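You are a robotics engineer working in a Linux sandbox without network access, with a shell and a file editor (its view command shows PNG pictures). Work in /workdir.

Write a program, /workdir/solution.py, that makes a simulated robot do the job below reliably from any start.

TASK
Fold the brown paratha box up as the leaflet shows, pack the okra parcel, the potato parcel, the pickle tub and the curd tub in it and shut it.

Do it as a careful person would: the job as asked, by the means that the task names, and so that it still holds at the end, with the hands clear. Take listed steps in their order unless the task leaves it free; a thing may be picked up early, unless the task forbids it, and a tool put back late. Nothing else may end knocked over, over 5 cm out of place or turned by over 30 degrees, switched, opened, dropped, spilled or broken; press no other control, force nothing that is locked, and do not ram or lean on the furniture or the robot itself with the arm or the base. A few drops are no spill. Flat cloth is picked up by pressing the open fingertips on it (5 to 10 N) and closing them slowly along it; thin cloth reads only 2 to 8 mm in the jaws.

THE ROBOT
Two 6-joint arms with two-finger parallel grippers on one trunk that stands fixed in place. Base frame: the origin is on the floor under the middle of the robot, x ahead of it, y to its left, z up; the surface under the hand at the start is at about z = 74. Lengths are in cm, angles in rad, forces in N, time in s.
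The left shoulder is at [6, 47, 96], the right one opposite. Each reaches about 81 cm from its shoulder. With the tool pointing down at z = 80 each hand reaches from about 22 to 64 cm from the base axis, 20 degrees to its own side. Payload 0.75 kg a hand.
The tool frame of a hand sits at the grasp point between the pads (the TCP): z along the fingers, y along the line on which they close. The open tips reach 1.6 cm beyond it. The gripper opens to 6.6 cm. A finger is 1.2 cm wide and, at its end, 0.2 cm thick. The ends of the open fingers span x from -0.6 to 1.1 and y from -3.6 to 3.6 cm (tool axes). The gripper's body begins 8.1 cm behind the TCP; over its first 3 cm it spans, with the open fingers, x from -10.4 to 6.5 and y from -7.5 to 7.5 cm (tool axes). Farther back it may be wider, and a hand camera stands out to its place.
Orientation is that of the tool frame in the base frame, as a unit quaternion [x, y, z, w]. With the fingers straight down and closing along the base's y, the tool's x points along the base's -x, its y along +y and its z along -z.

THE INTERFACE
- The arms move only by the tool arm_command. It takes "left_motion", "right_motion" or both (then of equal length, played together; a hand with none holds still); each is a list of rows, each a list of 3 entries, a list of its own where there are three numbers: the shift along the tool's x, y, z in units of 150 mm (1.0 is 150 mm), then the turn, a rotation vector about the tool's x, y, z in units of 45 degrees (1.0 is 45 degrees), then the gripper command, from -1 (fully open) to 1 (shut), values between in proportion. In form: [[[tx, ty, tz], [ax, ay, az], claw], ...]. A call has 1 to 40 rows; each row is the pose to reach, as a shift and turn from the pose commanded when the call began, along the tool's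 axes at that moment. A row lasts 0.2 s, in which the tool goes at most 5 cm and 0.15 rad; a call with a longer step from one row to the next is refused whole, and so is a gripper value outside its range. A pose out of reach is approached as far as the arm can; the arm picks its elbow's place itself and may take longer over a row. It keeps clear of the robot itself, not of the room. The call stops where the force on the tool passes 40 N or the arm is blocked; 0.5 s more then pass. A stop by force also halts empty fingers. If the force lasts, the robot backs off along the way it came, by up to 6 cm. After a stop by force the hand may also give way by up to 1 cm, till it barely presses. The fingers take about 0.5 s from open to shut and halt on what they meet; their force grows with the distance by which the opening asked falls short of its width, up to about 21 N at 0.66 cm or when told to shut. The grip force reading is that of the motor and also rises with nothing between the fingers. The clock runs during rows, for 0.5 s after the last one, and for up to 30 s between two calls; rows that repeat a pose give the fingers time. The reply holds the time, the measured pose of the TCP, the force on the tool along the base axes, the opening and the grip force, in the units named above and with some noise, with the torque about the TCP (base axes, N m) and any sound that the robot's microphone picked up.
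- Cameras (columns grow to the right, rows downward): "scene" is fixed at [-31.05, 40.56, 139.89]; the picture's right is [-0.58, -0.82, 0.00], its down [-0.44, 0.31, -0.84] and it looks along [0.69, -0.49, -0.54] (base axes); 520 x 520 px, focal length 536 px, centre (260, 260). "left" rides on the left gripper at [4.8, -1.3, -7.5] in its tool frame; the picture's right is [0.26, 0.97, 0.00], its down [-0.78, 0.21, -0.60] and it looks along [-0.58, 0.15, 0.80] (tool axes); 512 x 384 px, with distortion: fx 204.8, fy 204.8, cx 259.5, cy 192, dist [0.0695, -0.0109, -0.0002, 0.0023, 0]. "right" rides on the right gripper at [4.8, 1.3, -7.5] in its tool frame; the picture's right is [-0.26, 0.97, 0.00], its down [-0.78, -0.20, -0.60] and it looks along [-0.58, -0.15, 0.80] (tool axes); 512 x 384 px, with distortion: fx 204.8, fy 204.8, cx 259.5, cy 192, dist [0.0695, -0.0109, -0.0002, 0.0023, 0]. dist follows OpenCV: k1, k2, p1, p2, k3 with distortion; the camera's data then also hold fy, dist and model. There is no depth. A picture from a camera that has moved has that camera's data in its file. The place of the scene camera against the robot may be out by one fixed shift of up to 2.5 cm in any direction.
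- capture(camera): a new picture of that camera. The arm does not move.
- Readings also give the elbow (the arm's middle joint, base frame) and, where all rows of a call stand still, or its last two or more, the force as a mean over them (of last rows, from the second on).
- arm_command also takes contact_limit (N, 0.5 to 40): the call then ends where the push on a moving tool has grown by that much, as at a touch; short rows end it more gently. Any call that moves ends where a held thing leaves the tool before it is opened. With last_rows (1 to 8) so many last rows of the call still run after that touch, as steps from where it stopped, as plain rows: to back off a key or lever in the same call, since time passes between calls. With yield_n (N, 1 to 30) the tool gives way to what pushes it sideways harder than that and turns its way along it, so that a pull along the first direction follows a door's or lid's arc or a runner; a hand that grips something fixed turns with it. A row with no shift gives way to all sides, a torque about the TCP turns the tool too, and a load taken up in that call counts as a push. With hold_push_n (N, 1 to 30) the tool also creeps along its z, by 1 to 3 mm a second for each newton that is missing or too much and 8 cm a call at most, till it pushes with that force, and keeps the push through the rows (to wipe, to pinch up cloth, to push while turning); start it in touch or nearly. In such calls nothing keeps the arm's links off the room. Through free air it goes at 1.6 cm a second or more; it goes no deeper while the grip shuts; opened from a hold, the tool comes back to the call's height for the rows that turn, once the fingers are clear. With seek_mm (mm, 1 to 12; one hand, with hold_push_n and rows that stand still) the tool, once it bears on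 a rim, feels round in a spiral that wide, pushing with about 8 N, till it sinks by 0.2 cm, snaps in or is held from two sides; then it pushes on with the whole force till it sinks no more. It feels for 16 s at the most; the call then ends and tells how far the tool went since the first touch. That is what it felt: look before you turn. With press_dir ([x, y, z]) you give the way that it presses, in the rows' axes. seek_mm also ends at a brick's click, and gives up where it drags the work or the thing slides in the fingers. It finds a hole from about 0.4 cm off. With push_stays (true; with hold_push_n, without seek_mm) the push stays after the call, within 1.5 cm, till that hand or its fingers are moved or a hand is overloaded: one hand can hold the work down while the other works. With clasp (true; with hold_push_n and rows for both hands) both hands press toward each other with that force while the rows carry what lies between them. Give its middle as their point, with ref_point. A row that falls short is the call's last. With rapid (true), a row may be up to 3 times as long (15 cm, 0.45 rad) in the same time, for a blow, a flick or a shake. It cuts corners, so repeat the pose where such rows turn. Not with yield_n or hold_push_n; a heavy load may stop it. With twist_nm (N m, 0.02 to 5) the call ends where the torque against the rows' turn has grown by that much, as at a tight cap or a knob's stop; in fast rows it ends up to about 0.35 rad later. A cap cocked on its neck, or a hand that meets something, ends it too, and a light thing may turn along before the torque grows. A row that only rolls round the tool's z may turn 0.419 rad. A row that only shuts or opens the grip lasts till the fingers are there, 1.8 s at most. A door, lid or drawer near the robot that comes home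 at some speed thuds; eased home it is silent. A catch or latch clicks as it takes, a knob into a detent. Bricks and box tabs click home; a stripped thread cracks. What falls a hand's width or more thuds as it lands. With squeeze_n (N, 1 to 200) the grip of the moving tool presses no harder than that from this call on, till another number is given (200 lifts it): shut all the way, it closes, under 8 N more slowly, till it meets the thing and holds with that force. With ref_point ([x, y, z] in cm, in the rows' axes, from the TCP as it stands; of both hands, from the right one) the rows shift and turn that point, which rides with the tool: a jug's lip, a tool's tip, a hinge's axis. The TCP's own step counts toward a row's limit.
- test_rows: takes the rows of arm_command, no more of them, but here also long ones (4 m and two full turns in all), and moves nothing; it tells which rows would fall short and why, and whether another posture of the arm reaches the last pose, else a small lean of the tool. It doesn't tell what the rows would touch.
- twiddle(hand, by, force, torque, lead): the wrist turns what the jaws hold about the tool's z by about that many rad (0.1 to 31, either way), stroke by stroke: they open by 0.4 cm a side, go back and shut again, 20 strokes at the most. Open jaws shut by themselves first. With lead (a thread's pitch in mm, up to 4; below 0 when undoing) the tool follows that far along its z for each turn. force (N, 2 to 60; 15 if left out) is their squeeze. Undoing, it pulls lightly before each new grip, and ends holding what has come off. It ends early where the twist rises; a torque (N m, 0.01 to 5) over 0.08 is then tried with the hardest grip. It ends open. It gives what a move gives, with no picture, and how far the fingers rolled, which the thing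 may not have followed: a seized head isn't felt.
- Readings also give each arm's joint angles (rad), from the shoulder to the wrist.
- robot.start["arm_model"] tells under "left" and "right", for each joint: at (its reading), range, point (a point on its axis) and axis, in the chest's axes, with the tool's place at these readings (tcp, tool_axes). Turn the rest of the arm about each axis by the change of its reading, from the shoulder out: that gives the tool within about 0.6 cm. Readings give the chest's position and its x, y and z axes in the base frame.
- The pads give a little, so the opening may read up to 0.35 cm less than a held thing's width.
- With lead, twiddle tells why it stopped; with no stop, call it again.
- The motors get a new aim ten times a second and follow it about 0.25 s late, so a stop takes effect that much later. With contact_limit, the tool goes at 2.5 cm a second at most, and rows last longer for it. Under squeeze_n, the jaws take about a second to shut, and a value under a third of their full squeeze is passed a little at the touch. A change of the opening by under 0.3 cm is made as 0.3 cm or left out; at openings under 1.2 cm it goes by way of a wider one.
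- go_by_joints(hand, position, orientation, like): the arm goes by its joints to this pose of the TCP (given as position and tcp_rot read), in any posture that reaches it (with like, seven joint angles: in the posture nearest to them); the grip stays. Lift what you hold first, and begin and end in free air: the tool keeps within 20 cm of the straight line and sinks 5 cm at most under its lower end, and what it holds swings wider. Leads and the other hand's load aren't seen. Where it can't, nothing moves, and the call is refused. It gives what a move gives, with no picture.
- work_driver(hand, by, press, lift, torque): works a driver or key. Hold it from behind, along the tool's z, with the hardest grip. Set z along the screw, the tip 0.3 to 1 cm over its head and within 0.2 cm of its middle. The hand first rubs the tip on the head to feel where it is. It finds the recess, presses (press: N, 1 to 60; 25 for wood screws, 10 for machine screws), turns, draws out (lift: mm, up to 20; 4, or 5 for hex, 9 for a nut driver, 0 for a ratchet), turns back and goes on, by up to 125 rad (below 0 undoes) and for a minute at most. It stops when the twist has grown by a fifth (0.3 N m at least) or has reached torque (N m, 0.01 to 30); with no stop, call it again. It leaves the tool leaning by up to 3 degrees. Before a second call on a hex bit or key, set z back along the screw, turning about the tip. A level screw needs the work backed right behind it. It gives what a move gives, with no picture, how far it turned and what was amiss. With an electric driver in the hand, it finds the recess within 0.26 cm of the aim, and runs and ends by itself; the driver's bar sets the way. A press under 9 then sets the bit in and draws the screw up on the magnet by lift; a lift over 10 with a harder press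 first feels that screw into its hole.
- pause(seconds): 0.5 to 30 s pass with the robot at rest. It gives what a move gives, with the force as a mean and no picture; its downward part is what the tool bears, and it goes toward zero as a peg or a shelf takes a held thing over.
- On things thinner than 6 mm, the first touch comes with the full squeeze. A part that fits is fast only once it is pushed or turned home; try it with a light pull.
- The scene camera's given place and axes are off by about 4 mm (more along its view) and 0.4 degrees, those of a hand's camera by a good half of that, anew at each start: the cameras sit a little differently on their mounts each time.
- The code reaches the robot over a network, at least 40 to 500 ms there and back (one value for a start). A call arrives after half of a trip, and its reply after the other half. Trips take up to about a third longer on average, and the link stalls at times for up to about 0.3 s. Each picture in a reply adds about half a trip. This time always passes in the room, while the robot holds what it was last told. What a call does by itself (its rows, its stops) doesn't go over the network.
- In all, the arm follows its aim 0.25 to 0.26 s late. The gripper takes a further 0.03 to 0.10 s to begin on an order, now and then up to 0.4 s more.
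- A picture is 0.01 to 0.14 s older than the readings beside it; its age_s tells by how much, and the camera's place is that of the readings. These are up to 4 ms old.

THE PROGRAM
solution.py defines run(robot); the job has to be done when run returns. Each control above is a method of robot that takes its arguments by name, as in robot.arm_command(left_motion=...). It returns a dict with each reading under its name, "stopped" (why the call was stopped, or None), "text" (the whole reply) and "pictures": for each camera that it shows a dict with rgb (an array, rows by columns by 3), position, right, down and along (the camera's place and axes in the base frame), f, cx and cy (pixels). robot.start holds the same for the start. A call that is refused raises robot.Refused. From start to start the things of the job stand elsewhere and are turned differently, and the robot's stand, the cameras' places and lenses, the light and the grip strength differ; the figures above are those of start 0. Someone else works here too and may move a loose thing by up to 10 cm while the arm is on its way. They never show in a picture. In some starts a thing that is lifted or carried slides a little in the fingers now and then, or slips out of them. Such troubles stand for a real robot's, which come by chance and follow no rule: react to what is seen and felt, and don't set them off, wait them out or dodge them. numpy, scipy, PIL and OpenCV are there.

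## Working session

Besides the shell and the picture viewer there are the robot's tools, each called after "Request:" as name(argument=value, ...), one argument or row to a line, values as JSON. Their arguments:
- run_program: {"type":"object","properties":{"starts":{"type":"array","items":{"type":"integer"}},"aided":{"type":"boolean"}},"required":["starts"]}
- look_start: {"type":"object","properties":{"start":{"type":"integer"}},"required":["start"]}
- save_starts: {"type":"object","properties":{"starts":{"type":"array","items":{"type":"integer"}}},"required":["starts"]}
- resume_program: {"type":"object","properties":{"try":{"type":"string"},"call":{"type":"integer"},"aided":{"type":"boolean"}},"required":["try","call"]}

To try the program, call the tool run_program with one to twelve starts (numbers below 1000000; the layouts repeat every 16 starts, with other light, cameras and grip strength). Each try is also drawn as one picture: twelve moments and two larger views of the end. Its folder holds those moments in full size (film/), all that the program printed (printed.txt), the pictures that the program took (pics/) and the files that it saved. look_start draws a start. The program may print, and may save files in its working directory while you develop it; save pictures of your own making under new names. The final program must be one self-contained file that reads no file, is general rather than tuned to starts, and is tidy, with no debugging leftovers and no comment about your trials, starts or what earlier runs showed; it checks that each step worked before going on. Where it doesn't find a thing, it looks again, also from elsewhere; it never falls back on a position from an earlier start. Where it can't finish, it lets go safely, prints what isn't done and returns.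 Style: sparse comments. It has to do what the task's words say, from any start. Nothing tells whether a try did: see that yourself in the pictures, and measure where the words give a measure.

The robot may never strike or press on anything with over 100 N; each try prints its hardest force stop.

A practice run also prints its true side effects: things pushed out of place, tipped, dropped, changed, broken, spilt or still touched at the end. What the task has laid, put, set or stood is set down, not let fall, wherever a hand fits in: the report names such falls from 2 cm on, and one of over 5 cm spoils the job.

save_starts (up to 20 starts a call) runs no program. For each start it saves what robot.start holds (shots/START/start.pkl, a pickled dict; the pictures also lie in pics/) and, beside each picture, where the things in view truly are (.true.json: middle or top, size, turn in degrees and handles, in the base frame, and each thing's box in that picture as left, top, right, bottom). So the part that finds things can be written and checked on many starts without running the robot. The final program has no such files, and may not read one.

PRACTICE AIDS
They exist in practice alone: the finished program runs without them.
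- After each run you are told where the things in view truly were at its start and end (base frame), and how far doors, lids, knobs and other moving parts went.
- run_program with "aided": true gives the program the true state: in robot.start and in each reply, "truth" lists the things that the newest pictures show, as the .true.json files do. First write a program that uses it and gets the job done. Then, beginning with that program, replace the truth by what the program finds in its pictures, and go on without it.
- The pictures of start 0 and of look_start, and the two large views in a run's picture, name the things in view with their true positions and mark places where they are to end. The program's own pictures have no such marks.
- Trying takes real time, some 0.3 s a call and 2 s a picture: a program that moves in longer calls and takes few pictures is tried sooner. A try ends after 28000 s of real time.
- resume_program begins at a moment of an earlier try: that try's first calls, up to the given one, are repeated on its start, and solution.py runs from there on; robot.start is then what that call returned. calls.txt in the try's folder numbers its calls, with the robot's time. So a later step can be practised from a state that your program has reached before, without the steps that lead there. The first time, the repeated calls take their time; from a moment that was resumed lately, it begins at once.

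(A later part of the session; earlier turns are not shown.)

```bash
cd /workdir; sed -n 560,1080p solution.py
```

```text
    def hunt(self, view, state):
        """A few places nearby at which the edges in view fall well on edges of the picture."""
        which, _, normals, _ = (part[::2] for part in self.outline_in(view, state))
        maps = view.edge_maps(8)
        kind = np.round(np.arctan2(normals[:, 1], normals[:, 0]) / math.pi * 8).astype(int) % 8
        points = self.placed(self.edge_panel[which], self.edge[which], state) - state[:3]
        shifts, turns = np.mgrid[-10:10.1:0.5, -10:10.1:0.5, 0:1].transpose(1, 2, 3, 0), np.arange(-0.3, 0.31, 0.05)
        scores = []
        for turn in turns:
            pixels = np.clip(view.project(state[:3] + points @ rot_z(-turn) + shifts), 0, np.subtract(maps.shape[:0:-1], 1)).astype(int)
            scores.append(maps[kind, pixels[..., 1], pixels[..., 0]].sum(-1))
        scores = np.array(scores)
        peaks = np.argwhere(scores == maximum_filter(scores, 5))
        best = peaks[np.argsort(-scores[tuple(peaks.T)])[:6]]
        return [state + np.append(shifts[i, j, 0, :2], turns[k]) @ np.eye(len(state))[[0, 1, 5]] for k, i, j in best]

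    def merit(self, views, state):
        """The score of a state, less what it costs to differ from what was expected."""
        doubt = 35 * np.minimum(np.abs(state - self.state)[6:], 0.4).sum() + 4 * min(np.linalg.norm((state - self.state)[:2]), 4)
        return sum(self.score(view, state) for view in views) - doubt

    def scan(self, views, state, name, low, high):
        trials = np.tile(state, (len(range(low, high + 1, 4)) + 1, 1))
        trials[1:, self.index(name)] = np.radians(range(low, high + 1, 4))
        return max(trials, key=lambda trial: self.merit(views, trial))

    def track(self, views, unsure):
        """Updates the state from pictures; `unsure` gives the range of each hinge that has been worked on.
        Returns the share of the edges in the last picture that were found."""
        spread = np.r_[3, 3, 0, 0, 0, 0.2, np.full(len(self.hinges), 0.03)]
        spread[[self.index(name) for name in self.locked]] = 0
        spread[[self.index(name) for name in unsure]] = 0.12
        placing, results = spread * (np.arange(len(spread)) < 6), []

        def settle(start):
            if any(np.abs(start - result[3]).max() < 0.1 for result in results):
                return
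            state = start
            for _ in range(2 if unsure else 1):
                for name, (low, high) in unsure.items():
                    state = self.scan(views, state, name, low, high)
                first = np.where(np.abs(state - self.state) < 0.2, self.state, state)
                state, _, share = self.refine(views, state, spread, (7, 4, 3, 2), first)
            results.append((self.merit(views, state), share, state, start))

        for windows in ((7, 5), (20, 14, 9, 5)):
            settle(self.refine(views, self.state, placing, windows)[0])
        if max(result[:2] for result in results)[1] < 0.93:
            settle(self.refine(views, self.search(views[-1:], self.state, 30, 13), placing, (14, 9, 5))[0])
            found = [self.refine(views, state, placing, (7, 5))[0] for state in self.hunt(views[-1], self.state)]
            for state in sorted(found, key=lambda state: -self.merit(views, state))[:2]:
                settle(state)
        state = max(results, key=lambda result: result[0])[2]
        self.state, _, share = self.refine(views[-1:], state, placing / 10, (3, 2))
        return share


class View:
    """A picture of a hand's camera, rid of its distortion, with the camera's true place."""

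    FINGERS = ([(194, 166), (200, 180), (160, 383), (0, 383), (0, 246)], [(328, 132), (511, 138), (511, 383), (462, 383), (328, 150)])

    def __init__(self, picture, arm, tints):
        self.arm, self.joints = arm, picture["joints"]
        u, _, vt = np.linalg.svd(np.column_stack([picture["right"], picture["down"], picture["along"]]))
        self.read = np.array(picture["position"], float), u @ vt
        self.place()
        self.focal, self.middle = vec(picture["f"], picture["fy"]), vec(picture["cx"], picture["cy"])
        K = np.array([[self.focal[0], 0, self.middle[0]], [0, self.focal[1], self.middle[1]], [0, 0, 1]])
        raw = np.asarray(picture["rgb"], np.uint8)
        maps = cv2.initUndistortRectifyMap(K, np.array(picture["dist"], float), None, K, raw.shape[1::-1], cv2.CV_32FC1)
        self.rgb = cv2.remap(raw, *maps, cv2.INTER_CUBIC, borderMode=cv2.BORDER_REPLICATE)
        clear = np.ones(raw.shape[:2], np.uint8)
        for finger in np.array(self.FINGERS):
            cv2.fillPoly(clear, [finger if picture["camera"] == "right" else finger * (-1, 1) + (516, 0)], 0)
        clear = self.open = cv2.remap(cv2.erode(clear, np.ones((21, 21))), *maps, cv2.INTER_NEAREST)

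        logs = np.log(cv2.GaussianBlur(self.rgb.astype(np.float32), (0, 0), 0.8) + 4)
        light, red, yellow = logs.mean(2), logs[..., 0] - logs[..., 1], logs[..., 1] - logs[..., 2]
        lit = (clear > 0) & (light > 3.7)
        tints += np.histogram2d(red[lit], yellow[lit], 100, [(-0.3, 0.7)] * 2)[0]
        counts = cv2.GaussianBlur(tints, (0, 0), 2)
        tint = np.add(np.unravel_index((counts[25:, 22:] * counts[:-25, :-22]).argmax(), (75, 78)), (25.5, 22.5)) / 100 - 0.3
        red, yellow = red - float(tint[0]), yellow - float(tint[1])
        warmth = red + yellow
        card = (warmth > -0.2) & (warmth < 0.55) & (np.abs(red - 0.7 * yellow) < 0.14)
        light -= np.median(light[card & lit]) if (card & lit).sum() > 2000 else np.median(light[lit]) + 0.15
        dark = cv2.morphologyEx(np.uint8(light < -1.0), cv2.MORPH_OPEN, np.ones((7, 7)))
        self.clear = np.int8(cv2.erode(clear, np.ones((5, 5)), borderValue=0) > cv2.dilate(dark, np.ones((11, 11))))
        self.evidence = np.where(card, self.clear, -self.clear)
        off = np.hypot(*(cv2.GaussianBlur(c, (0, 0), 1) for c in (red + 0.25, yellow + 0.22)))
        self.bare = self.clear * (off < 0.06) * (light < 0.4)

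        near = cv2.dilate(cv2.medianBlur(np.uint8(card), 3), np.ones((5, 5))) * np.float32(self.clear)
        slopes = [[cv2.Sobel(c, cv2.CV_32F, *d, scale=0.125) for d in ((1, 0), (0, 1))] for c in (light, 1.2 * warmth)]
        self.tensor = [cv2.GaussianBlur(sum(s[i] * s[j] for s in slopes), (0, 0), 0.9) * near for i, j in ((0, 0), (0, 1), (1, 1))]
        self.colours = light, red, yellow

    def overlook(self, points):
        """What stands within the outline of these points may hide card."""
        pixels = self.project(points)
        if pixels.min() > -1e3:
            outline = cv2.fillConvexPoly(np.zeros_like(self.evidence), cv2.convexHull(np.int32(pixels)), 1)
            self.evidence = np.maximum(self.evidence, outline - 1)

    def slim(self):
        """Keeps only what the map of the table is made of."""
        self.rgb = self.tensor = self.colours = None

    def place(self, error=None):
        self.p, self.R = self.arm.camera(self.joints, *self.read, error)

    def project(self, points):
        q = (points - self.p) @ self.R
        return np.where(q[..., 2:] > 1, q[..., :2] / np.maximum(q[..., 2:], 1) * self.focal + self.middle, -1e3)

    def cast(self, pixels, height):
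        """Where the rays through these pixels meet a level plane."""
        flat = (np.asarray(pixels, float) - self.middle) / self.focal
        rays = np.concatenate([flat, np.ones_like(flat[..., :1])], -1) @ self.R.T
        return self.p + rays * (height - self.p[2]) / np.minimum(rays[..., 2:], -1e-3)

    @staticmethod
    def sample(image, pixels):
        return map_coordinates(image, [pixels[..., 1], pixels[..., 0]], np.float32, order=1)

    def card_at(self, points):
        """1 where card is seen, -1 where something else is, and 0 where the robot is in the way."""
        return self.sample(self.evidence, self.project(points)) * (points[..., 0] > TRUNK + 0.5)

    def edge_maps(self, count):
        """For each of some directions, how much each pixel speaks for an edge across it nearby."""
        maps = []
        for x, y in map(polar, np.arange(count) * 180 / count):
            power = np.float32(x * x * self.tensor[0] + 2 * x * y * self.tensor[1] + y * y * self.tensor[2])
            edge = cv2.GaussianBlur(cv2.dilate(power / (power + 0.04 ** 2), np.ones((3, 3))), (0, 0), 1.5)
            maps.append((edge - 0.35) * self.clear)
        return np.array(maps)

    def edge_profile(self, pixels, normals, offsets):
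        along = pixels[:, None] + offsets[:, None] * normals[:, None]
        xx, xy, yy = (self.sample(image, along) for image in self.tensor)
        x, y = normals[:, :1], normals[:, 1:]
        return np.sqrt(np.maximum(x * x * xx + 2 * x * y * xy + y * y * yy, 0))


class Eyes:
    """Keeps track of the box with the hand cameras, and learns from the flat blank where the hands truly are."""

    SPREAD = np.repeat([0.08, 0.08, 0.01, 0.7, 0.005, 0.3], 3)

    def __init__(self, rig):
        self.rig, self.card = rig, Card()
        self.tints = {hand: np.zeros((100, 100)) for hand in HANDS}

    def view(self, hand):
        view, (p, R) = View(self.rig.look(hand), self.rig.arms[hand], self.tints[hand]), self.rig.pose(partner(hand))
        view.overlook(p + Room.HAND @ R.T)
        return view

    @staticmethod
    def facing(p, target, roll):
        """The orientation at p that has the target in the clear part of the picture."""
        return axes(target - p, rot_z(math.radians(roll))[:, 1]) @ rot_y(0.2)

    def find_blank(self):
        views = [self.view(hand) for hand in HANDS[::-1]]
        self.card.state[:2] = 38, -20
        self.card.state = self.card.search(views, self.card.state, 70, 35)

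    def stations(self, hand, count, variant):
        """Poses from which to look at the blank, as unlike each other as may be, in a short tour."""
        rig, target = self.rig, self.card.at(0, -4 if hand == "right" else 6)
        options = []
        for x, y, z, roll in itertools.product((27, 34, 41), range(-21, 43, 7), (91, 101), range(-90, 91, 45)):
            p = vec(x, target[1] + y, z)
            R = self.facing(p, target, roll)
            q = rig.arms[hand].joints_for(p, R)[0]
            if rig.arms[hand].slack(p, R) > 0.5 and abs(q[3]) < 1.4 and R[2, 2] < -0.62:
                options.append((p, R, q * (2, 2, 2, 1, 1, 0.6)))
        if len(options) < count:
            raise Trouble("the %s hand cannot get a good look at the blank" % hand)
        joints = np.array([q for _, _, q in options])
        chosen = [np.linalg.norm(joints - joints.mean(0), axis=1).argsort()[4 * variant]]
        while len(chosen) < count:
            chosen.append(np.linalg.norm(joints[:, None] - joints[chosen], axis=2).min(1).argmax())
        tour = [chosen.pop(0)]
        while chosen:
            tour.append(chosen.pop(np.linalg.norm(joints[chosen] - joints[tour[-1]], axis=1).argmin()))
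        return [options[k][:2] for k in tour]

    def sighting(self, view):
        """The blank's edge points in a picture whose camera may be off by some degrees."""
        card = self.card
        spread = np.r_[3, 3, 2, 0.1, 0.1, 0.1, np.zeros(len(card.hinges))]
        fits = [card.refine([view], state, spread, (24, 18, 12, 8, 5, 3, 2, 2))
                for state in (card.state, card.search([view], card.state, 30, 13))]
        state, points, share = max(fits, key=lambda fit: card.score(view, fit[0]))
        return (view, *points) if share > 0.7 and len(points[0]) > 80 else None

    def adjust(self, sightings):
        """Fits the arms' errors and the blank's place to the sightings; tells if they agree."""
        card, arms = self.card, list(self.rig.arms.values())
        spread = np.r_[self.SPREAD, self.SPREAD, 20, 20, 1]

        def state(x):
            return card.state + x[36:] @ np.eye(len(card.state))[[0, 1, 5]]

        def misfit(x):
            points, parts = card.placed(card.edge_panel, card.edge, state(x)), [x / spread]
            for view, which, goal, normals in sightings:
                view.place(x[:36].reshape(2, 18)[arms.index(view.arm)])
                parts.append(((view.project(points[which]) - goal) * normals).sum(1) * 10 / math.sqrt(len(which)))
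            return parts

        fit = least_squares(lambda x: np.concatenate(misfit(x)), np.r_[arms[0].error, arms[1].error, 0, 0, 0],
                            x_scale=np.minimum(spread, 1), max_nfev=15, ftol=1e-4)
        misfits = [np.linalg.norm(part) for part in misfit(fit.x)]
        agree = misfits[0] < 7.5 and max(misfits) < 12
        if agree:
            arms[0].error, arms[1].error, card.state = fit.x[:18], fit.x[18:36], state(fit.x)
        return agree

    def calibrate(self):
        """Has each hand look at the blank from all round; begins anew if the blank was moved meanwhile."""
        rig = self.rig
        for attempt in range(3):
            for arm in rig.arms.values():
                arm.error = np.zeros(18)
            self.find_blank()
            sightings, views = [], []
            for hand in HANDS[::-1]:
                rig.park(partner(hand))
                seen = 0
                for p, R in self.stations(hand, 9, attempt):
                    rig.fly(hand, p, R)
                    views.append(self.view(hand))
                    sighting = self.sighting(views[-1])
                    views[-1].slim()
                    if sighting and self.adjust(sightings + [sighting]):
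                        sightings.append(sighting)
                        seen += 1
                if seen < 7:
                    break
            else:
                for view in views:
                    view.place()
                return views
        raise Trouble("the hand cameras did not see the blank well enough")


class Room:
    """A map of the table: its near edge, and how far each place is from what stands on it."""

    CELLS = np.mgrid[0:101, -100:61, TABLE:TABLE + 1].transpose(1, 2, 3, 0)[:, :, 0]
    HAND = np.array([(x, y, z) for x, y in ((-10.4, 0), (6.5, 0), (2.5, 7.5), (2.5, -7.5), (-2.5, 7.5), (-2.5, -7.5)) for z in (-8.1, -12)]
                    + [(0.4, 3.5, 1.6), (0.4, -3.5, 1.6), (0.4, 5, -3), (0.4, -5, -3)])

    def __init__(self, views, card):
        seen, bare, brown = (sum(view.sample(getattr(view, kind), view.project(self.CELLS)) > 0.5 for view in views)
                             for kind in ("clear", "bare", "evidence"))
        table = bare > 0.3 * seen
        under = card.hidden((self.CELLS - UP).reshape(-1, 3), card.at(0, 0, 1e4), card.state).reshape(seen.shape)
        free = table | ((cv2.dilate(np.uint8(under), np.ones((5, 5))) > 0) & (bare + brown > 0.5 * seen))
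        self.edge = np.median(cv2.medianBlur(np.uint8(free), 3)[:, 30:130].argmax(0))
        free[:int(self.edge) + 3] = True
        free = cv2.morphologyEx(cv2.medianBlur(np.uint8(free), 3), cv2.MORPH_CLOSE, np.ones((3, 3)))
        free = cv2.morphologyEx(free, cv2.MORPH_OPEN, np.ones((5, 5))) > 0
        self.distance = np.where(free, distance_transform_edt(free) - 0.5, 0.5 - distance_transform_edt(~free))

    def clearance(self, points):
        """Above the tray's rim, takes things to rise from their outline no more steeply than the leaflet's stand."""
        level = map_coordinates(self.distance, [points[..., 0], points[..., 1] + 100], order=1, mode="nearest")
        height = points[..., 2] - TABLE
        return (level + 0.73 * np.clip(3 * (height - 1.3), 0, height)).min(-1)

    def hand_slack(self, arm, p, R):
        points = p[..., None, :] + self.HAND @ R.swapaxes(-1, -2)
        backed = np.where(points[..., 2] < TABLE + 0.6, points[..., 0] - self.edge - 1, np.inf).min(-1)
        inboard = 77 - np.abs(p[..., 1] - arm.hand * R[..., 1, 2])
        return np.minimum.reduce([arm.slack(p, R, True), self.clearance(points) - 0.5, backed, inboard])

    def box_slack(self, points):
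        off_trunk = np.where(points[..., 2] > TABLE + 0.7, points[..., 0] - TRUNK - 1.2, np.inf).min(-1)
        return np.minimum.reduce([self.clearance(points) - 0.5, off_trunk, points[..., 0].mean(-1) - self.edge - 3.5])


class Balked(Exception):
    """A hand was stopped on its way, or does not reach."""


class Crease:
    """Hand poses at a crease of the box; `out` points along the flat flap. One fingertip is inside, one outside."""

    def __init__(self, card, point, out, side, skew=0):
        self.point, self.out, self.side, self.skew = card.at(*point), card.towards(*out), side, skew

    def offset(self, finger, gap):
        return vec(0.4 - np.clip(self.skew / 20, -0.5, 0.5), -finger * self.side * gap / 2, 1.55)

    def pose(self, finger, along, height, lean, gap, ask=None):
        """The inner (-1) or outer (1) fingertip, or their middle (0), at this place."""
        upright = axes(-UP, -self.side * self.out) @ rot_y(math.radians(self.skew))
        R = rot(np.cross(self.out, UP) * math.radians(lean)) @ upright
        return self.point + along * self.out + height * UP - R @ self.offset(finger, gap), R, gap if ask is None else ask

    def between(self, outer, inner, less=0.0):
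        span = np.subtract(outer, inner)
        gap = np.linalg.norm(span)
        return self.pose(1, *outer, math.degrees(math.atan2(span[1], span[0])), gap, max(0.01, gap - less))


class Work:
    """A step on the box, with the hand poses and box shapes that it needs. The first pose is the one to look from."""

    hand, side, tries = "right", 1, 6
    options, shapes, unsure = [(0,)], [{}], {}

    def __init__(self, shop):
        self.shop, self.rig, self.card = shop, shop.rig, shop.card
        self.handicap = dict.fromkeys(self.options, 0.0)
        self.trim, self.failures = np.zeros(3), []

    def cost(self, option):
        return self.handicap[option] + abs(option[0]) / 25

    def blame(self, option, place):
        self.handicap[option] += 0.4
        self.failures.append(place)

    def liking(self, places):
        """Places at which the step has failed are liked less."""
        return -0.5 * sum(np.exp(-(((places - place) * (1, 1, 15)) ** 2).sum(1) / 12) for place in self.failures)

    def gained(self):
        return False

    def check(self, option):
        self.shop.look_from(*self.shop.aside(self, option))
        self.shop.hover(self, option)
        return self.done()

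    def go(self, *ways, hand=None, **options):
        if not self.rig.go(hand or self.hand, *ways, **options):
            raise Balked

    def move(self, *ways, hand=None, **options):
        if not self.rig.move(hand or self.hand, *ways, **options):
            raise Balked

    def tip(self, k, finger, hand=None):
        p, R = self.rig.pose(hand or self.hand)
        d = p + R @ k.offset(finger, self.rig.gap(hand or self.hand)) - k.point
        return d @ k.out, d[2]

    def bear(self, k, ways, want, gain=0.0, step=1.0, turn=0.06, **options):
        """Follows waypoints while the inner fingertip presses; the push is trimmed towards the wanted force."""
        rig = self.rig
        done = rig.move(self.hand, *ways, step=step, turn=turn, push=want + self.trim, at=k.offset(-1, rig.gap(self.hand)), **options)
        if done:
            self.trim = self.trim + gain * np.clip(want + rig.force(self.hand), -8, 8)
        return done


class Drag(Work):
    """Slides the box by a raised side."""

    options = list(itertools.product((0, 15, -15), (0, 5, -5), (1, -1)))
    GRIP, PLACES = 1.5, np.mgrid[24:53:1.0, -44:-3:1.5, -0.7:0.71:0.07].reshape(3, -1).T

    def cost(self, option):
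        skew, along, side = option
        if self.card["left side" if side > 0 else "right side"] < 55:
            return np.inf
        return super().cost(option) + abs(along) / 10 + (side < 0) / 2

    def places(self):
        return self.PLACES

    @staticmethod
    def crease(card, skew, along, side):
        return Crease(card, (9.6 * side, along), (side, 0), side, skew)

    def poses(self, card, *option):
        k = self.crease(card, *option)
        return [("right", *k.pose(0, 0, height, 0, 0)[:2]) for height in (14, self.GRIP)]

    def along(self, places, option):
        return [self.poses(self.card.posed(place), *option)[1] for place in places]

    def do(self, place, *option):
        ways = [pose[1:] for pose in self.along(np.linspace(self.card.place, place, 5), option)]
        self.slide(self.crease(self.card, *option), ways)
        self.card.state[[0, 1, 5]] = place
        self.move((ways[-1][0] + 7 * UP, ways[-1][1]))

    def slide(self, k, ways):
        name = "left side" if k.side > 0 else "right side"
        middle = 2.6 * math.cos(math.radians(self.card[name]))
        self.shop.touched({name: (50, 100)})
        self.go(k.pose(0, middle, 7.5, 0, 5), k.pose(0, middle, self.GRIP, 0, 5), squeeze_n=200)
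        self.move(k.pose(0, 0, self.GRIP, 0, 0.3, 0), step=0.4)
        self.rig.grip(self.hand, 0)
        self.go(*ways[1:], step=2.0, turn=0.06)
        self.rig.grip(self.hand, 5)


class Shove(Drag):
    """Slides the box without turning it, with the fingertips pressed on its floor."""

    options, GRIP = list(itertools.product((0, 15, -15), (-7, -2), (0, 5, -5))), 0.17

    def cost(self, option):
        return Work.cost(self, option) + (option[1] + 7) / 5 + abs(option[2]) / 8 + 0.8

    def places(self):
        return np.unique(self.PLACES * (1, 1, 0), axis=0) + (0, 0, self.card.heading)

    @staticmethod
    def crease(card, skew, along, across):
        return Crease(card, (across, along), (1, 0), 1, skew)

    def slide(self, k, ways):
        self.shop.touched()
        self.go(k.pose(0, 0, 7.5, 0, 0.4), k.pose(0, 0, 1, 0, 0.4), within=0.3)
        self.move(*ways[:1] * 3, *ways[1:], step=1.0, push=-8 * UP)
        p, R = ways[-1]
        self.move((p + (p - self.rig.pose(self.hand)[0]) * (1, 1, 0), R), step=1.0, push=-8 * UP)
        self.move((self.rig.pose(self.hand)[0] + UP, R))


class Shop:
    """Brings the box to where a step can be done, looks at it, and has the step done until it shows."""

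    SEEN = 0.55

    def __init__(self, rig, eyes, room):
        self.rig, self.eyes, self.card, self.room = rig, eyes, eyes.card, room
        self.unsure, self.views, self.seen_from, self.slides, self.trying = {}, [], None, (), None

    @property
    def over(self):
        """A height at which the hands pass over the box."""
        return max(self.card.rim()[:, 2].max() + 5.5, TABLE + 11)

    def reach(self, poses, places):
        """By about how many cm the hands can pass through these poses, shifted and turned by each of the places."""
        turn, shift = rot_z(places[:, 2]), places * (1, 1, 0)
        slack, spins = np.full(len(places), 2.0), {hand: np.zeros(len(places)) for hand in HANDS}
        for hand, p, R in poses:
            live, arm = slack > -2, self.rig.arms[hand]
            p, R = turn[live] @ p + shift[live], turn[live] @ R
            spin = arm.joints_for(p, R)[0][:, 5]
            wound, spins[hand][live] = np.abs(spin - spins[hand][live]) > math.pi, spin
            slack[live] = np.minimum(slack[live], np.where(wound, -5, self.room.hand_slack(arm, p, R)))
        return slack

    def slack(self, work, option, places):
        return self.reach(work.poses(self.card.posed(np.zeros(3)), *option), places)

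    def room_for(self, shapes, places):
        rims = np.vstack([self.card.posed(np.zeros(3), shape).rim()[::2] for shape in shapes])
        return self.room.box_slack(rims @ rot_z(places[:, 2]).swapaxes(1, 2) + (places * (1, 1, 0))[:, None])

    def rate(self, work, places):
        """The best option for each place, with its slack and its merit."""
        slack = np.array([self.slack(work, option, places) for option in work.options])
        merit = np.minimum(slack, 0.7 + 0.4 * (slack - 0.7)) + 3 * np.minimum(slack - 0.2, 0)
        merit -= np.array([work.cost(option) for option in work.options])[:, None]
        best, each = merit.argmax(0), np.arange(len(places))
        return best, slack[best, each], merit[best, each]

    @staticmethod
    def comfort(room):
        return 3 * np.minimum(room - 0.5, 0) + 0.4 * np.minimum(room, 4)

    def plan(self, work):
        """How and where to slide the box for a step; None if it is best left where it is."""
        here = self.card.place[None]
        (_, (slack,), (merit,)), room = self.rate(work, here), self.room_for(work.shapes, here)[0]
        merit += work.liking(here)
        if slack > 0 and room > 0.8 and merit > -1.2:
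            return None
        for drag in map(copy.copy, self.slides):
            start = np.array([self.slack(drag, option, here)[0] - 2 * drag.handicap[option] - 10 * np.isinf(drag.cost(option))
                              for option in drag.options])
            if start.max() > -1:
                break
        else:
            return None
        drag.options = [option for option, slack in zip(drag.options, start) if slack >= min(start.max(), 0.3)]
        places = drag.places()
        rooms = self.room_for([{}] + work.shapes, places)
        places, rooms = places[rooms > -1], rooms[rooms > -1]
        _, _, merits = self.rate(work, places)
        holds, _, holding = self.rate(drag, places)
        merits += work.liking(places) + self.comfort(rooms) + np.minimum(holding, 0)
        merits -= np.linalg.norm((places - here) * (1, 1, 20), axis=1) / 40
        least = min(self.room_for([{}], here)[0], 0) - 0.3
        for k in np.argsort(-merits)[:1500]:
            if merits[k] < merit + self.comfort(room) + 0.4:
                break
            way, hold = np.linspace(here[0], places[k], 9), drag.options[holds[k]]
            if self.room_for([{}], way[1:]).min() > least:
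                if self.reach(drag.along(way, hold), np.zeros((1, 3))) > min(start.max(), 0) - 0.3:
                    return drag, places[k], hold
        return None

    def vantage(self, hand, target, wish):
        """The pose nearest to a wished place from which a hand's camera faces the target."""
        ps = wish + np.mgrid[-12:13:3, -12:13:3, 0:1].reshape(3, -1).T
        options = [(p, self.eyes.facing(p, target, roll), roll) for p in ps for roll in range(-90, 91, 30)]
        p, R, roll = (np.array(column) for column in zip(*options))
        slack = np.minimum(self.room.hand_slack(self.rig.arms[hand], p, R), 10 * (-0.55 - R[:, 2, 2]))
        best = (20 * np.minimum(slack - 1, 0) - np.linalg.norm(p - wish, axis=1) - np.abs(roll) / 20).argmax()
        return p[best], R[best]

    def fly(self, hand, p, R, gap=FULL_GAP):
        if not self.rig.fly(hand, p, R, gap, self.over):
            raise Balked
```

```bash
cd /workdir; sed -n 1080,1600p solution.py
```

```text
    def touched(self, hinges=()):
        self.unsure.update(hinges)
        self.views = []

    def track(self, hand):
        """Updates the box from a new picture and the last ones since it was touched; tells how well it fits."""
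        card, was = self.card, self.card.state.copy()
        unsure = {name: span for name, span in self.unsure.items() if name not in card.locked}
        self.views = self.views[-2:] + [self.eyes.view(hand)]
        share = card.track(self.views, unsure)
        if share < 0.7 and len(self.views) > 1:
            card.state, self.views = was.copy(), self.views[-1:]
            share = card.track(self.views, unsure)
        if share < self.SEEN:
            card.state, self.views = was, []
        self.seen_from = self.rig.goal(hand)
        return share

    def watch(self, hand):
        """Updates the box from a hand's camera; looks from elsewhere if it is not plainly where it was thought to be."""
        card, was = self.card, self.card.state.copy()
        if self.track(hand) < 0.7 or np.abs((card.state - was)[[0, 1, 5]] * (1, 1, 8)).max() > 3:
            sign = 1 if hand == "left" else -1
            for aside in ((-6, 10 * sign), (4, 14 * sign), (-8, 0), None):
                if aside is None:
                    raise Trouble("the box was lost from sight")
                wish = vec(*(card.centre[:2] + aside), max(self.over + 4, TABLE + 24))
                self.fly(hand, *self.vantage(hand, card.at(0, -3), wish))
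                if self.track(hand) >= self.SEEN:
                    break
        if len(self.views) > 1:
            self.unsure = {}

    @staticmethod
    def near(one, other):
        return np.linalg.norm(one[0] - other[0]) < 4 and np.linalg.norm(rotvec(one[1].T @ other[1])) < 0.35

    def look_from(self, hand, p, R):
        """Looks at the box from about this pose, unless the hand has just done so; tells if it had."""
        self.rig.park(partner(hand), self.over)
        self.rig.pin(partner(hand))
        if not self.near((p, R), self.rig.goal(hand)):
            self.fly(hand, p, R)
        self.rig.pin(hand)
        if self.views and self.near(self.seen_from, self.rig.goal(hand)):
            return True
        self.watch(hand)
        return False

    def aside(self, work, option):
        """The pose from which a step is watched, swung to one side, where the angles of the flaps show better."""
        hand, p, R = work.poses(self.card, *option)[0]
        for angle in (36, -36, 26, -26, 16):
            turn = rot(R[:, 0] * math.radians(angle * work.side))
            pose = vec(*p[:2], TABLE) + turn[:, 2] / turn[2, 2] * (max(p[2], self.over + 1) - TABLE), turn @ R
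            if self.room.hand_slack(self.rig.arms[hand], *pose) > 0.2:
                return (hand, *pose)
        return hand, p, R

    def hover(self, work, option):
        """Has the hand wait over its work, and look at the box from there."""
        for _ in range(3):
            if self.look_from(*work.poses(self.card, *option)[0]):
                return
        self.fly(*work.poses(self.card, *option)[0])

    def approach(self, work):
        for attempt in range(4):
            plan = self.plan(work) if attempt < 3 else None
            if plan:
                drag, place, hold = plan
                self.trying = drag, hold
                self.hover(drag, hold)
                drag.do(place, *hold)
            option = work.options[self.rate(work, self.card.place[None])[0][0]]
            self.trying = work, option
            before = self.slack(work, option, self.card.place[None])[0]
            if before > -1.5:
                self.hover(work, option)
                if self.slack(work, option, self.card.place[None])[0] > min(before, 0.3) - 0.6:
                    return option
        raise Balked

    def withdraw(self, wider=FULL_GAP):
        """Lets go and lifts both hands off the box."""
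        self.touched()
        for hand in HANDS:
            p, R = self.rig.pose(hand)
            if p[2] < self.over - 1:
                p = p + 0.8 * UP
                self.rig.move(hand, (p, R), (p, R), *[(p, R, min(self.rig.gap(hand) + wider, FULL_GAP))] * 3)
                back = p - 4 * R[:, 2]
                self.rig.move(hand, (back, R), (vec(*back[:2], max(self.over, back[2])), R), step=2)

    def carry_out(self, work):
        self.slides = Drag(self), Shove(self)
        for _ in range(work.tries):
            try:
                option = self.approach(work)
                self.touched(work.unsure)
                work.do(*option)
                self.touched()
                if work.check(option):
                    return
                if not work.gained():
                    work.blame(option, self.card.place)
            except Balked:
                step, option = self.trying
                step.blame(option, self.card.place)
                self.withdraw()
        raise Trouble("could not " + work.title)


def flap_edge(width, angle):
    """The outer lower edge of a raised flap: how far out from its crease and how high."""
    a = math.radians(angle)
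    return vec(width * math.cos(a) + 0.1 * math.sin(a), width * math.sin(a) - 0.1 * math.cos(a) + 0.1)


class Fold(Work):
    """Overbends a flap in strokes: one fingertip holds the card down, the other finger moves the flap."""

    LEAN, HAIR, tries = 41, 0.014, 20

    def __init__(self, shop, name, middle, out, side, width, peak, enough, spots):
        self.name, self.middle, self.out, self.side = name, middle, out, side
        self.width, self.peak, self.enough, self.spots = width, peak, enough, spots
        self.title, self.unsure, self.shapes = "fold the " + name, {name: (0, 111)}, [{name: 20}, {name: 90}]
        self.options = list(itertools.product((0, 10, -10, 20, -20), spots))
        self.stance = max(3.2, 0.5 - flap_edge(width, peak) @ (1, math.tan(math.radians(self.LEAN))))
        self.reached = self.began = self.strokes = 0
        super().__init__(shop)

    def cost(self, option):
        return super().cost(option) + 0.15 * self.spots.index(option[1])

    def crease(self, card, skew, spot):
        return Crease(card, np.add(self.middle, spot * np.abs(self.out[::-1])), self.out, self.side, skew)

    def poses(self, card, *option):
        k, out = self.crease(card, *option), flap_edge(self.width, self.rest())[0]
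        clear, lean = (0.4, -2.2) if self.flat() else (0.9, 0)
        poses = [k.pose(0, 1, 14, 0, FULL_GAP), k.pose(1, out + clear, 0.2, lean, FULL_GAP)]
        poses += [k.pose(-1, -inside, 0.2, lean, gap)
                  for inside, lean, gap in ((1, 14, 6), (3, 24, 6), (1, 38, 5.5), (3, self.LEAN, 5), (self.stance + 0.4, self.LEAN, 1))]
        return [(self.hand, p, R) for p, R, _ in poses]

    def rest(self):
        return self.card[self.name] if self.card[self.name] > 6 else 0

    def load(self):
        """How far what the flap carries stands out beyond its edge, and how high."""
        return 0.0, 0.0

    def flat(self):
        return flap_edge(self.width, self.rest())[1] + self.load()[1] < 0.9

    def done(self):
        overbent = self.reached > self.peak - 12 or self.began > self.enough
        return overbent and self.rest() > self.enough - 7 * (self.strokes > 1)

    def gained(self):
        return self.rest() > self.began + 5

    def do(self, *option):
        k, rest, flat = self.crease(self.card, *option), self.rest(), self.flat()
        self.began, self.trim = rest, np.zeros(3)
        inside, depth = self.pick(k, rest) if flat else self.take(k, rest)
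        if rest and not flat:
            self.reached = self.bend(k, rest, inside, depth)
        else:
            self.reached = self.swing(k, rest + (16 if flat else 3), inside, depth) if self.rig.squeeze(self.hand) > 2.5 else 0
        self.strokes += self.reached > self.peak - 12
        self.card[self.name] = max(rest, 0.61 * (self.reached - 16))
        if self.reached > 130:
            self.shop.touched({name: (-84, 0) for name, panel in Card.PANELS.items() if panel[0] == self.name})
        self.release(k, self.shop.aside(self, option)[1:])

    def pick(self, k, rest):
        """Pinches a flat flap by its edge, with the outer fingertip a hair above the table, and lifts it a little."""
        rig, hand, (out, depth), lean = self.rig, self.hand, flap_edge(self.width, rest), -2.2
        self.go(*(k.pose(1, out + 0.4, height, lean, FULL_GAP) for height in (2.5, 0.45)), within=0.1, squeeze_n=200)
        inside, table = rig.gap(hand) - out - 0.4, np.inf
        for force in (6, 14):
            self.bear(k, [k.pose(-1, -inside, 0.17, lean, rig.gap(hand), FULL_GAP)] * 2, -force * UP)
        for _ in range(9):
            outer, inner = self.tip(k, 1)[1], self.tip(k, -1)[1]
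            if inner > 0.9:
                raise Balked
            table = min(table, outer)
            if outer > table + self.HAIR and inner - outer < 0.2:
                break
            lean += max(0.2, 5 * (inner - outer - 0.135 + self.HAIR))
            self.bear(k, [k.pose(-1, -inside, 0.17, lean, rig.gap(hand), FULL_GAP)], -20 * UP)
        inside, push = -self.tip(k, -1)[0], -20 * UP - 6 * k.out
        gap = inside + out
        for _ in range(3):
            self.bear(k, [k.pose(-1, -inside, 0.17, lean, gap, gap - 0.55)] * 3, push, squeeze_n=8)
            gap = rig.gap(hand)
            if rig.squeeze(hand) > 3.5:
                break
        k.point = k.point + (self.tip(k, 1)[0] - out + 0.05) * k.out
        inside = -self.tip(k, -1)[0]
        self.bear(k, [k.pose(-1, -inside, 0.17, lean + more, gap, gap - 0.6) for more in (0.4, 0.8, 1.3, 2, 3, 5, 7.5)], push, turn=0.14)
        return inside, depth

    def take(self, k, rest):
        """Sets the fingers astride the flap; tells how far inside the one stands and how deep the other has the edge."""
        rig, hand = self.rig, self.hand
        (out, depth), (overhang, rim) = flap_edge(self.width, rest), self.load()
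        gap, far = min(FULL_GAP, out + self.stance), max(out, 0.1) + overhang
        self.go(*(k.pose(1, far + 0.9, height, 0, gap) for height in (depth + rim + 2.5, 0.8)), squeeze_n=200)
        self.go(k.pose(1, far - 0.2, min(0.6, depth + rim - 0.5), 0, gap), step=0.45)
        k.point = k.point + min(self.tip(k, 1)[0] - far - 0.05, 0.2) * k.out
        inside = rig.gap(hand) - far
        for force in (6, 12):
            self.bear(k, [k.pose(-1, -inside, 0.17, 0, rig.gap(hand), gap)] * 2, -force * UP)
        if depth < 1.5:
            self.bear(k, [k.pose(-1, -inside, 0.17, 0, inside + out, inside + out - 0.6)] * 3, -18 * UP, squeeze_n=6)
            k.point = k.point + (self.tip(k, 1)[0] - out + 0.05) * k.out
        if self.tip(k, -1)[1] > 0.9:
            raise Balked
        return -self.tip(k, -1)[0], depth - self.tip(k, 1)[1]

    def arc(self, k, angles, inside, depth, nip):
        """Poses that lean the hand inwards and close it as the flap goes over, short of where its edge would jam."""
        steps = []
        for angle in angles:
            reach = flap_edge(self.width, angle) + (inside, -0.17)
            span, slope = np.linalg.norm(reach), math.degrees(math.atan2(reach[1], reach[0]))
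            lean = max(slope - math.degrees(math.asin(min(1, depth / span))), angle - 80, 0)
            if lean > self.LEAN and angle - self.LEAN < 42:
                break
            lean = min(lean, self.LEAN)
            gap = span * math.cos(math.radians(slope - lean))
            if angle > 90 + lean:
                gap = (inside * math.sin(math.radians(angle)) + 0.17) / math.sin(math.radians(angle - lean))
            steps.append((angle, k.pose(-1, -inside, 0.17, lean, gap, max(0.01, gap - nip))))
        return steps

    def swing(self, k, first, inside, depth):
        """One quick stroke with the edge pinched; tells the angle reached."""
        angles, ways = zip(*self.arc(k, [*np.arange(first, 42, 8), 44, 47, 50, 53], inside, depth, 0.8))
        self.bear(k, ways, -26 * UP - 4 * k.out, step=2, turn=0.14, squeeze_n=8, carrying=True)
        return angles[-1] if self.rig.squeeze(self.hand) > 1 else 20

    def bend(self, k, rest, inside, depth):
        """A slow stroke, till the flap jams or has gone far enough; tells the angle reached, which the inner finger bounds."""
        rig, gentle = self.rig, inside < 2.15
        last = min(self.peak, 40 + 24 * inside if gentle else 180)
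        steps = self.arc(k, np.arange(rest + 3, last + 1, 3.0), inside, depth, 0.8 if gentle else 0.35)
        reached, least = rest, np.inf
        for group in np.array_split(np.arange(len(steps)), len(steps) // 4 or 1) if steps else ():
            angles, ways = zip(*(steps[i] for i in group))
            if not self.bear(k, ways, -26 * UP - 4 * k.out, 0.5, squeeze_n=12 if gentle else 200):
                break
            lag = (rig.pose(self.hand)[0] - rig.goal(self.hand)[0]) @ k.out
            if angles[-1] < 105 and lag > least + 0.45:
                break
            reached, least = angles[-1], min(least, lag)
        return min(reached, 120 + 12 * inside)

    def release(self, k, away):
        """Lets the flap spring back; the inner fingertip holds the box meanwhile, unless the flap lies on it."""
        rig, hand = self.rig, self.hand
        along, fingers, gap = self.tip(k, -1)[0], rig.pose(hand)[1][:, 2], rig.gap(hand)
        lean = min(self.LEAN, math.degrees(math.atan2(fingers @ k.out, -fingers[2])))
        if gap > 1.6:
            self.bear(k, [k.pose(-1, along, 0.17, lean, wider) for wider in np.arange(FULL_GAP, min(gap, 6.5), -0.4)[::-1]], -18 * UP)
            ways = [k.pose(-1, along - 0.2, 1.5, lean, FULL_GAP)]
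        else:
            ways = [k.pose(-1, along, 0.9, lean, gap, rig.opening[hand])] * 2
            ways += [k.pose(-1, along, 0.9, lean, wider) for wider in np.arange(FULL_GAP, gap + 0.6, -0.8)[::-1]]
            ways += [k.pose(-1, along, 1.0, max(0, min(lean, self.rest() - 80)), FULL_GAP)]
        self.move(*ways, k.pose(-1, along + 0.3, 8 + 0.6 * self.load()[1], 0, FULL_GAP), away)


class FrontWall(Fold):
    """Raises the front wall, with its inner wall already bent, far enough for a finger to get under it."""

    def __init__(self, shop):
        super().__init__(shop, "front wall", (0, 9.95), (0, 1), -1, 5.72, 68, 22, (-2, 0, 2))
        self.unsure = {"front wall": (0, 60), "left side": (62, 100), "right side": (62, 100)}
        self.shapes = [{}]

    def load(self):
        return max(0, 5.1 * math.cos(math.radians(self.rest() + self.card["wall top"] + self.card["inner wall"] + 2))), 5.1

    def done(self):
        return self.rest() > self.enough


class Ear(Work):
    """Turns an ear in: one fingertip stands inside the corner, the other sweeps round it."""

    ANCHOR, PEAK, BEHIND = vec(-2.3, -2.6), 135, [(3.7, 0.1), (2.9, 1.5), (1.6, 2.7)]
    options = [(0, 1), (0, -1)]

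    def __init__(self, shop, sx, sy):
        self.signs, side = vec(sx, sy), "left" if sx > 0 else "right"
        self.name = "%s %s ear" % (side, "front" if sy > 0 else "back")
        self.title, self.unsure = "turn in the " + self.name, {self.name: (-84, 111), side + " side": (62, 100)}
        super().__init__(shop)

    def cost(self, option):
        return super().cost(option) + 0.5 * (option[1] < 0)

    def pose(self, card, way, finger, height):
        span = np.subtract(finger, self.ANCHOR)
        k = Crease(card, self.signs * (self.ANCHOR + (9.6, 9.7)), self.signs * unit(span), -way * self.signs[1])
        return k, k.pose(-1, 0, height, 4, min(FULL_GAP, np.linalg.norm(span)))

    def sweep(self, angle):
        clear = 0.85 - 0.75 * min(1, angle / 110)
        return max(3.0, self.ANCHOR @ polar(angle + 90)) * polar(angle + 90) + clear * polar(angle)

    def poses(self, card, _, way):
        stations = [(self.BEHIND[0], 14), (self.BEHIND[0], 0.2)] + [(self.sweep(angle), 0.2) for angle in (0, 70, self.PEAK)]
        return [(self.hand, *self.pose(card, way, *station)[1][:2]) for station in stations]

    def done(self):
        return self.card[self.name] > 55

    def check(self, option):
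        self.shop.hover(self, option)
        return self.done() or super().check(option)

    def do(self, _, way):
        def pose(finger, height):
            return self.pose(self.card, way, finger, height)

        self.go(*(pose(self.BEHIND[0], height)[1] for height in (7, 1.0)), squeeze_n=200)
        k, down = pose(self.BEHIND[0], 0.17)
        self.trim = np.zeros(3)
        for force in (4, 14):
            self.bear(k, [down] * 2, -force * UP)
        if self.tip(k, -1)[1] > 0.9:
            raise Balked
        steps = [pose(finger, 0.17) for finger in self.BEHIND[1:] + [self.sweep(angle) for angle in range(0, self.PEAK + 1, 15)]]
        for i in range(0, len(steps), 2):
            self.bear(steps[i][0], [step[1] for step in steps[i:i + 2]], -18 * UP, 0.5)
        self.card[self.name] = 72
        opened = [(self.sweep(self.PEAK), 0.8)] * 2 + [(self.ANCHOR + gap * polar(120), 0.8) for gap in (1.2, 2.2)]
        self.move(*(pose(*station)[1] for station in opened + [((-2.6, 3.6), 1), ((-2.6, 3.6), 8)]), step=1.5)


class Roll(Work):
    """The right hand holds the floor down; the left raises the front wall, rolls the inner wall over and pinches
    both together. Then the right presses on their top till the tabs click."""

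    hand, title = "left", "roll the front wall over and latch it"
    options = list(itertools.product(((-25, -25), (-15, -15), (-33, -33), (-15, -33)), (-1.5, -3.5), (12, 0, 22)))
    shapes, unsure = [{}, {"front wall": 10}], {"front wall": (15, 65), "left side": (62, 100), "right side": (62, 100)}
    LOCKS = ["front wall", "wall top", "inner wall", "left side", "right side", "left front ear", "right front ear"]

    def cost(self, option):
        (first, last), spot, hold_skew = option
        return self.handicap[option] + abs(last + 25) / 12 + (first - last) / 45 + abs(spot + 1.5) / 5 + abs(hold_skew - 12) / 25

    @staticmethod
    def wall(card, skews, spot, angle=0):
        """The crease of the front wall; the hand may slant further along it while the inner wall comes down."""
        return Crease(card, (spot, 9.95), (0, 1), -1, np.interp(angle, (40, 90), skews))

    @staticmethod
    def rests(card, hold_skew):
        """Where the right hand presses: on the floor and on the top of the wall."""
        return Crease(card, (1.5, -7.5), (1, 0), -1, hold_skew), Crease(card, (7, 9.6), (1, 0), -1)

    @staticmethod
    def under(angle, clear=0.0):
        """The place of a fingertip whose finger bears the front wall at this angle."""
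        steep = max(angle, 55)
        along, height = 5.72 * polar(angle) - 1.4 * polar(steep) + (0.1 + clear) * polar(steep - 90)
        return vec(along, max(height + 0.1, 0.55))

    @staticmethod
    def rolling(k, angle):
        """One finger behind the front wall, the other tip on the inner wall as it points down by this angle."""
        s = np.clip(angle / 60, 0, 1)
        inner = vec(0.3 - 0.75 * s, 5.75 - 0.45 * s) - 4 * polar(angle) + 0.1 * polar(angle + 90)
        lean, along = math.radians(np.interp(angle, (-15, 40, 70, 90), (33, 22, 10, 4))), 0.4 - 0.3 * s
        return k.between(vec(along, inner[1] - (along - inner[0]) * math.tan(lean)), inner, 0.2)

    @staticmethod
    def pinching(k):
        return k.pose(1, 0.1, 1.0, -1, 0.65, 0)

    def poses(self, card, skews, spot, hold_skew):
        k, (hold, top) = self.wall(card, skews, spot), self.rests(card, hold_skew)
        left = [k.pose(1, *self.under(angle, 0.7), lean, FULL_GAP) for angle, lean in ((18, -35), (86, -43))]
        left += [self.rolling(self.wall(card, skews, spot, angle), angle) for angle in (-15, 40, 90)]
        left += [self.pinching(self.wall(card, skews, spot, 90))]
        right = [hold.pose(0, 0, height, 0, 3) for height in (15, 0.2)] + [top.pose(0, 0, height, -30, 0) for height in (9, 5.5)]
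        return [("right", p, R) for p, R, _ in right] + [("left", p, R) for p, R, _ in left]

    def done(self):
        return bool(self.card.locked)

    def follow(self, ways, trimmed, **options):
        """Moves on by a little; what the hand falls short of along some directions is added to the next move."""
        self.move(*[(p + self.trim, R, gap) for p, R, gap in ways], step=0.5, **options)
        lack = ways[-1][0] - self.rig.pose(self.hand)[0]
        self.trim = self.trim + 0.6 * sum(np.clip(lack @ direction, -0.5, 0.5) * direction for direction in trimmed)
        if lack[2] < -2.0:
            raise Balked

    def do(self, skews, spot, hold_skew):
        rig, card, shop = self.rig, self.card, self.shop
        hold, _ = self.rests(card, hold_skew)
        self.go(hold.pose(0, 0, 8, 0, 3), hold.pose(0, 0, 1, 0, 3), hand="right")
        for force in (5, 20):
            self.move(*[hold.pose(0, 0, 0.2, 0, 3)] * 2, hand="right", push=-force * UP, at=hold.offset(0, 3))
        shop.fly("left", *shop.vantage("left", card.at(0, 8), card.at(-5, 23, 21)))
        if shop.track("left") < shop.SEEN:
            raise Balked
        k, (_, top) = self.wall(card, skews, spot), self.rests(card, hold_skew)
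        first = self.under(card["front wall"], 0.7)
        shop.fly("left", *k.pose(1, *(first + 7 * polar(55)), -35, FULL_GAP))
        self.go(k.pose(1, *first, -35, FULL_GAP), step=2, squeeze_n=200)
        self.trim, rig.clicks = np.zeros(3), 0
        for angles in np.array_split(np.linspace(card["front wall"], 75, 9), 3) + [(80,), (83,), (85,), (86,)]:
            self.follow([k.pose(1, *self.under(angle), np.interp(angle, (60, 83), (-35, -43)), FULL_GAP) for angle in angles], (k.out, UP))
        card["front wall"] = 48
        self.follow([k.pose(1, *self.under(86), -42, 5.6)] * 2, (k.out, UP))
        for angles in np.split(np.arange(-15, 91, 5), (1, 2, 3, 4, 5, 7, 9, 12, 15, 18, 21)):
            self.follow([self.rolling(self.wall(card, skews, spot, angle), angle) for angle in angles], (k.out,), push=-3 * UP)
        k, card["wall top"] = self.wall(card, skews, spot, 90), 28
        self.move(*[self.pinching(k)] * 3, squeeze_n=7)
        if self.latch(k, top):
            card.locked = self.LOCKS
            for name in self.LOCKS:
                card[name] = 90
        rig.grip("left", 3 if card.locked else FULL_GAP)
        self.move(k.pose(0, -0.2, 11, -10, rig.opening["left"]))

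    def latch(self, k, top):
        """Presses on the top of the wall, whose place the pinching hand gives; tells if both tabs clicked."""
        rig = self.rig
        p, R = rig.goal("right")
        self.move((p + 9 * UP, R), hand="right")
        middle = top.point + (self.tip(k, 0)[0] + 0.23) * k.out
        for aside in (0, -0.5, 0.5):
            top.point = middle + aside * k.out
            self.go(top.pose(0, 0, 9, -30, 0), top.pose(0, 0, 6.5, -30, 0), hand="right", within=0.08)
            for force in (3, 12, 20, 27, 33, 38, 44, 50, 50):
                rig.move("right", *[top.pose(0, 0, 5.5, -30, 0)] * 2, push=-force * UP)
                if rig.clicks > 1 or self.tip(top, 0, "right")[1] < 4.9:
                    break
            self.move(top.pose(0, 0, 9, -30, 0), hand="right")
            if rig.clicks > 1:
                return True
        return False


class Held(Work):
    """A step for which the left hand stands astride the front wall and presses on the floor of the box."""

    @staticmethod
    def holding(card, skew, height):
        k = Crease(card, (-2.5, 9.72), (0, 1), -1, skew)
        return k, k.pose(-1, -1.1, height, 5, 2.6)

    def cost(self, option):
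        return self.handicap[option] + abs(option[0] + 20) / 25

    def poses(self, card, skew, *option):
        look = Crease(card, (-5, -14), (0, -1), 1).pose(0, 0, 17, 0, 0)
        return ([("right", p, R) for p, R, _ in [look] + self.reaching(card, *option)]
                + [("left", *self.holding(card, skew, height)[1][:2]) for height in (11, 0.2)])

    def do(self, skew, *option):
        rig, shop = self.rig, self.shop
        k, down = self.holding(self.card, skew, 0.17)
        above, entry, low = (self.holding(self.card, skew, height)[1] for height in (11, 6.5, 1))
        shop.fly("left", *above)
        self.go(entry, hand="left")
        self.go(low, hand="left", step=2)
        for force in (5, 20):
            self.move(down, down, hand="left", push=-force * UP, at=k.offset(-1, 2.6))
        if self.tip(k, -1, "left")[1] > 0.9 or shop.track("right") < shop.SEEN:
            raise Balked
        self.work(*option)
        self.move(low, above, hand="left")


class BackEars(Held):
    """Overbends the back ears, so that they rest out of the back wall's way."""

    title = "set the back ears square"
    options = list(itertools.product((-25, -12, -35), (-12, 0, 12), (25, 12, 0)))
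    unsure = {"left back ear": (50, 111), "right back ear": (50, 111)}

    def cost(self, option):
        return super().cost(option) + abs(option[1] + 12) / 60 + abs(option[2] - 25) / 60

    @staticmethod
    def pushing(card, sign, skew, angle, height=3.7, clear=0.0):
        normal = polar(-angle)
        x, y = 3.2 * polar(-angle - 90) + normal * (0.1 + clear + vec(0.6, 0.45))
        return Crease(card, (sign * (9.6 + x), y - 9.7), (0, -1), 1, skew).pose(0, 0, height, 0, 0)

    def reaching(self, card, *skews):
        return [self.pushing(card, sign, skew, angle) for sign, skew in zip((1, -1), skews) for angle in (70, 166)]

    def done(self):
        return min(self.card[name] for name in self.unsure) > 81

    def work(self, *skews):
        for sign, skew, name in zip((1, -1), skews, self.unsure):
            first = min(self.card[name], 70)
            self.go(*(self.pushing(self.card, sign, skew, first, height, 1) for height in (9, 3.7)))
            self.move(*(self.pushing(self.card, sign, skew, angle) for angle in (80, 95, 110, 125, 140, 155, 166)), step=0.6)
            self.card[name] = 90
            self.move(*(self.pushing(self.card, sign, skew, *way) for way in ((130,), (90,), (80, 3.7, 0.5), (80, 9, 0.5))), step=1.5)


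class BackWall(Held):
    """Takes the lid by its flap and swings it over the box, which creases the back wall."""
```

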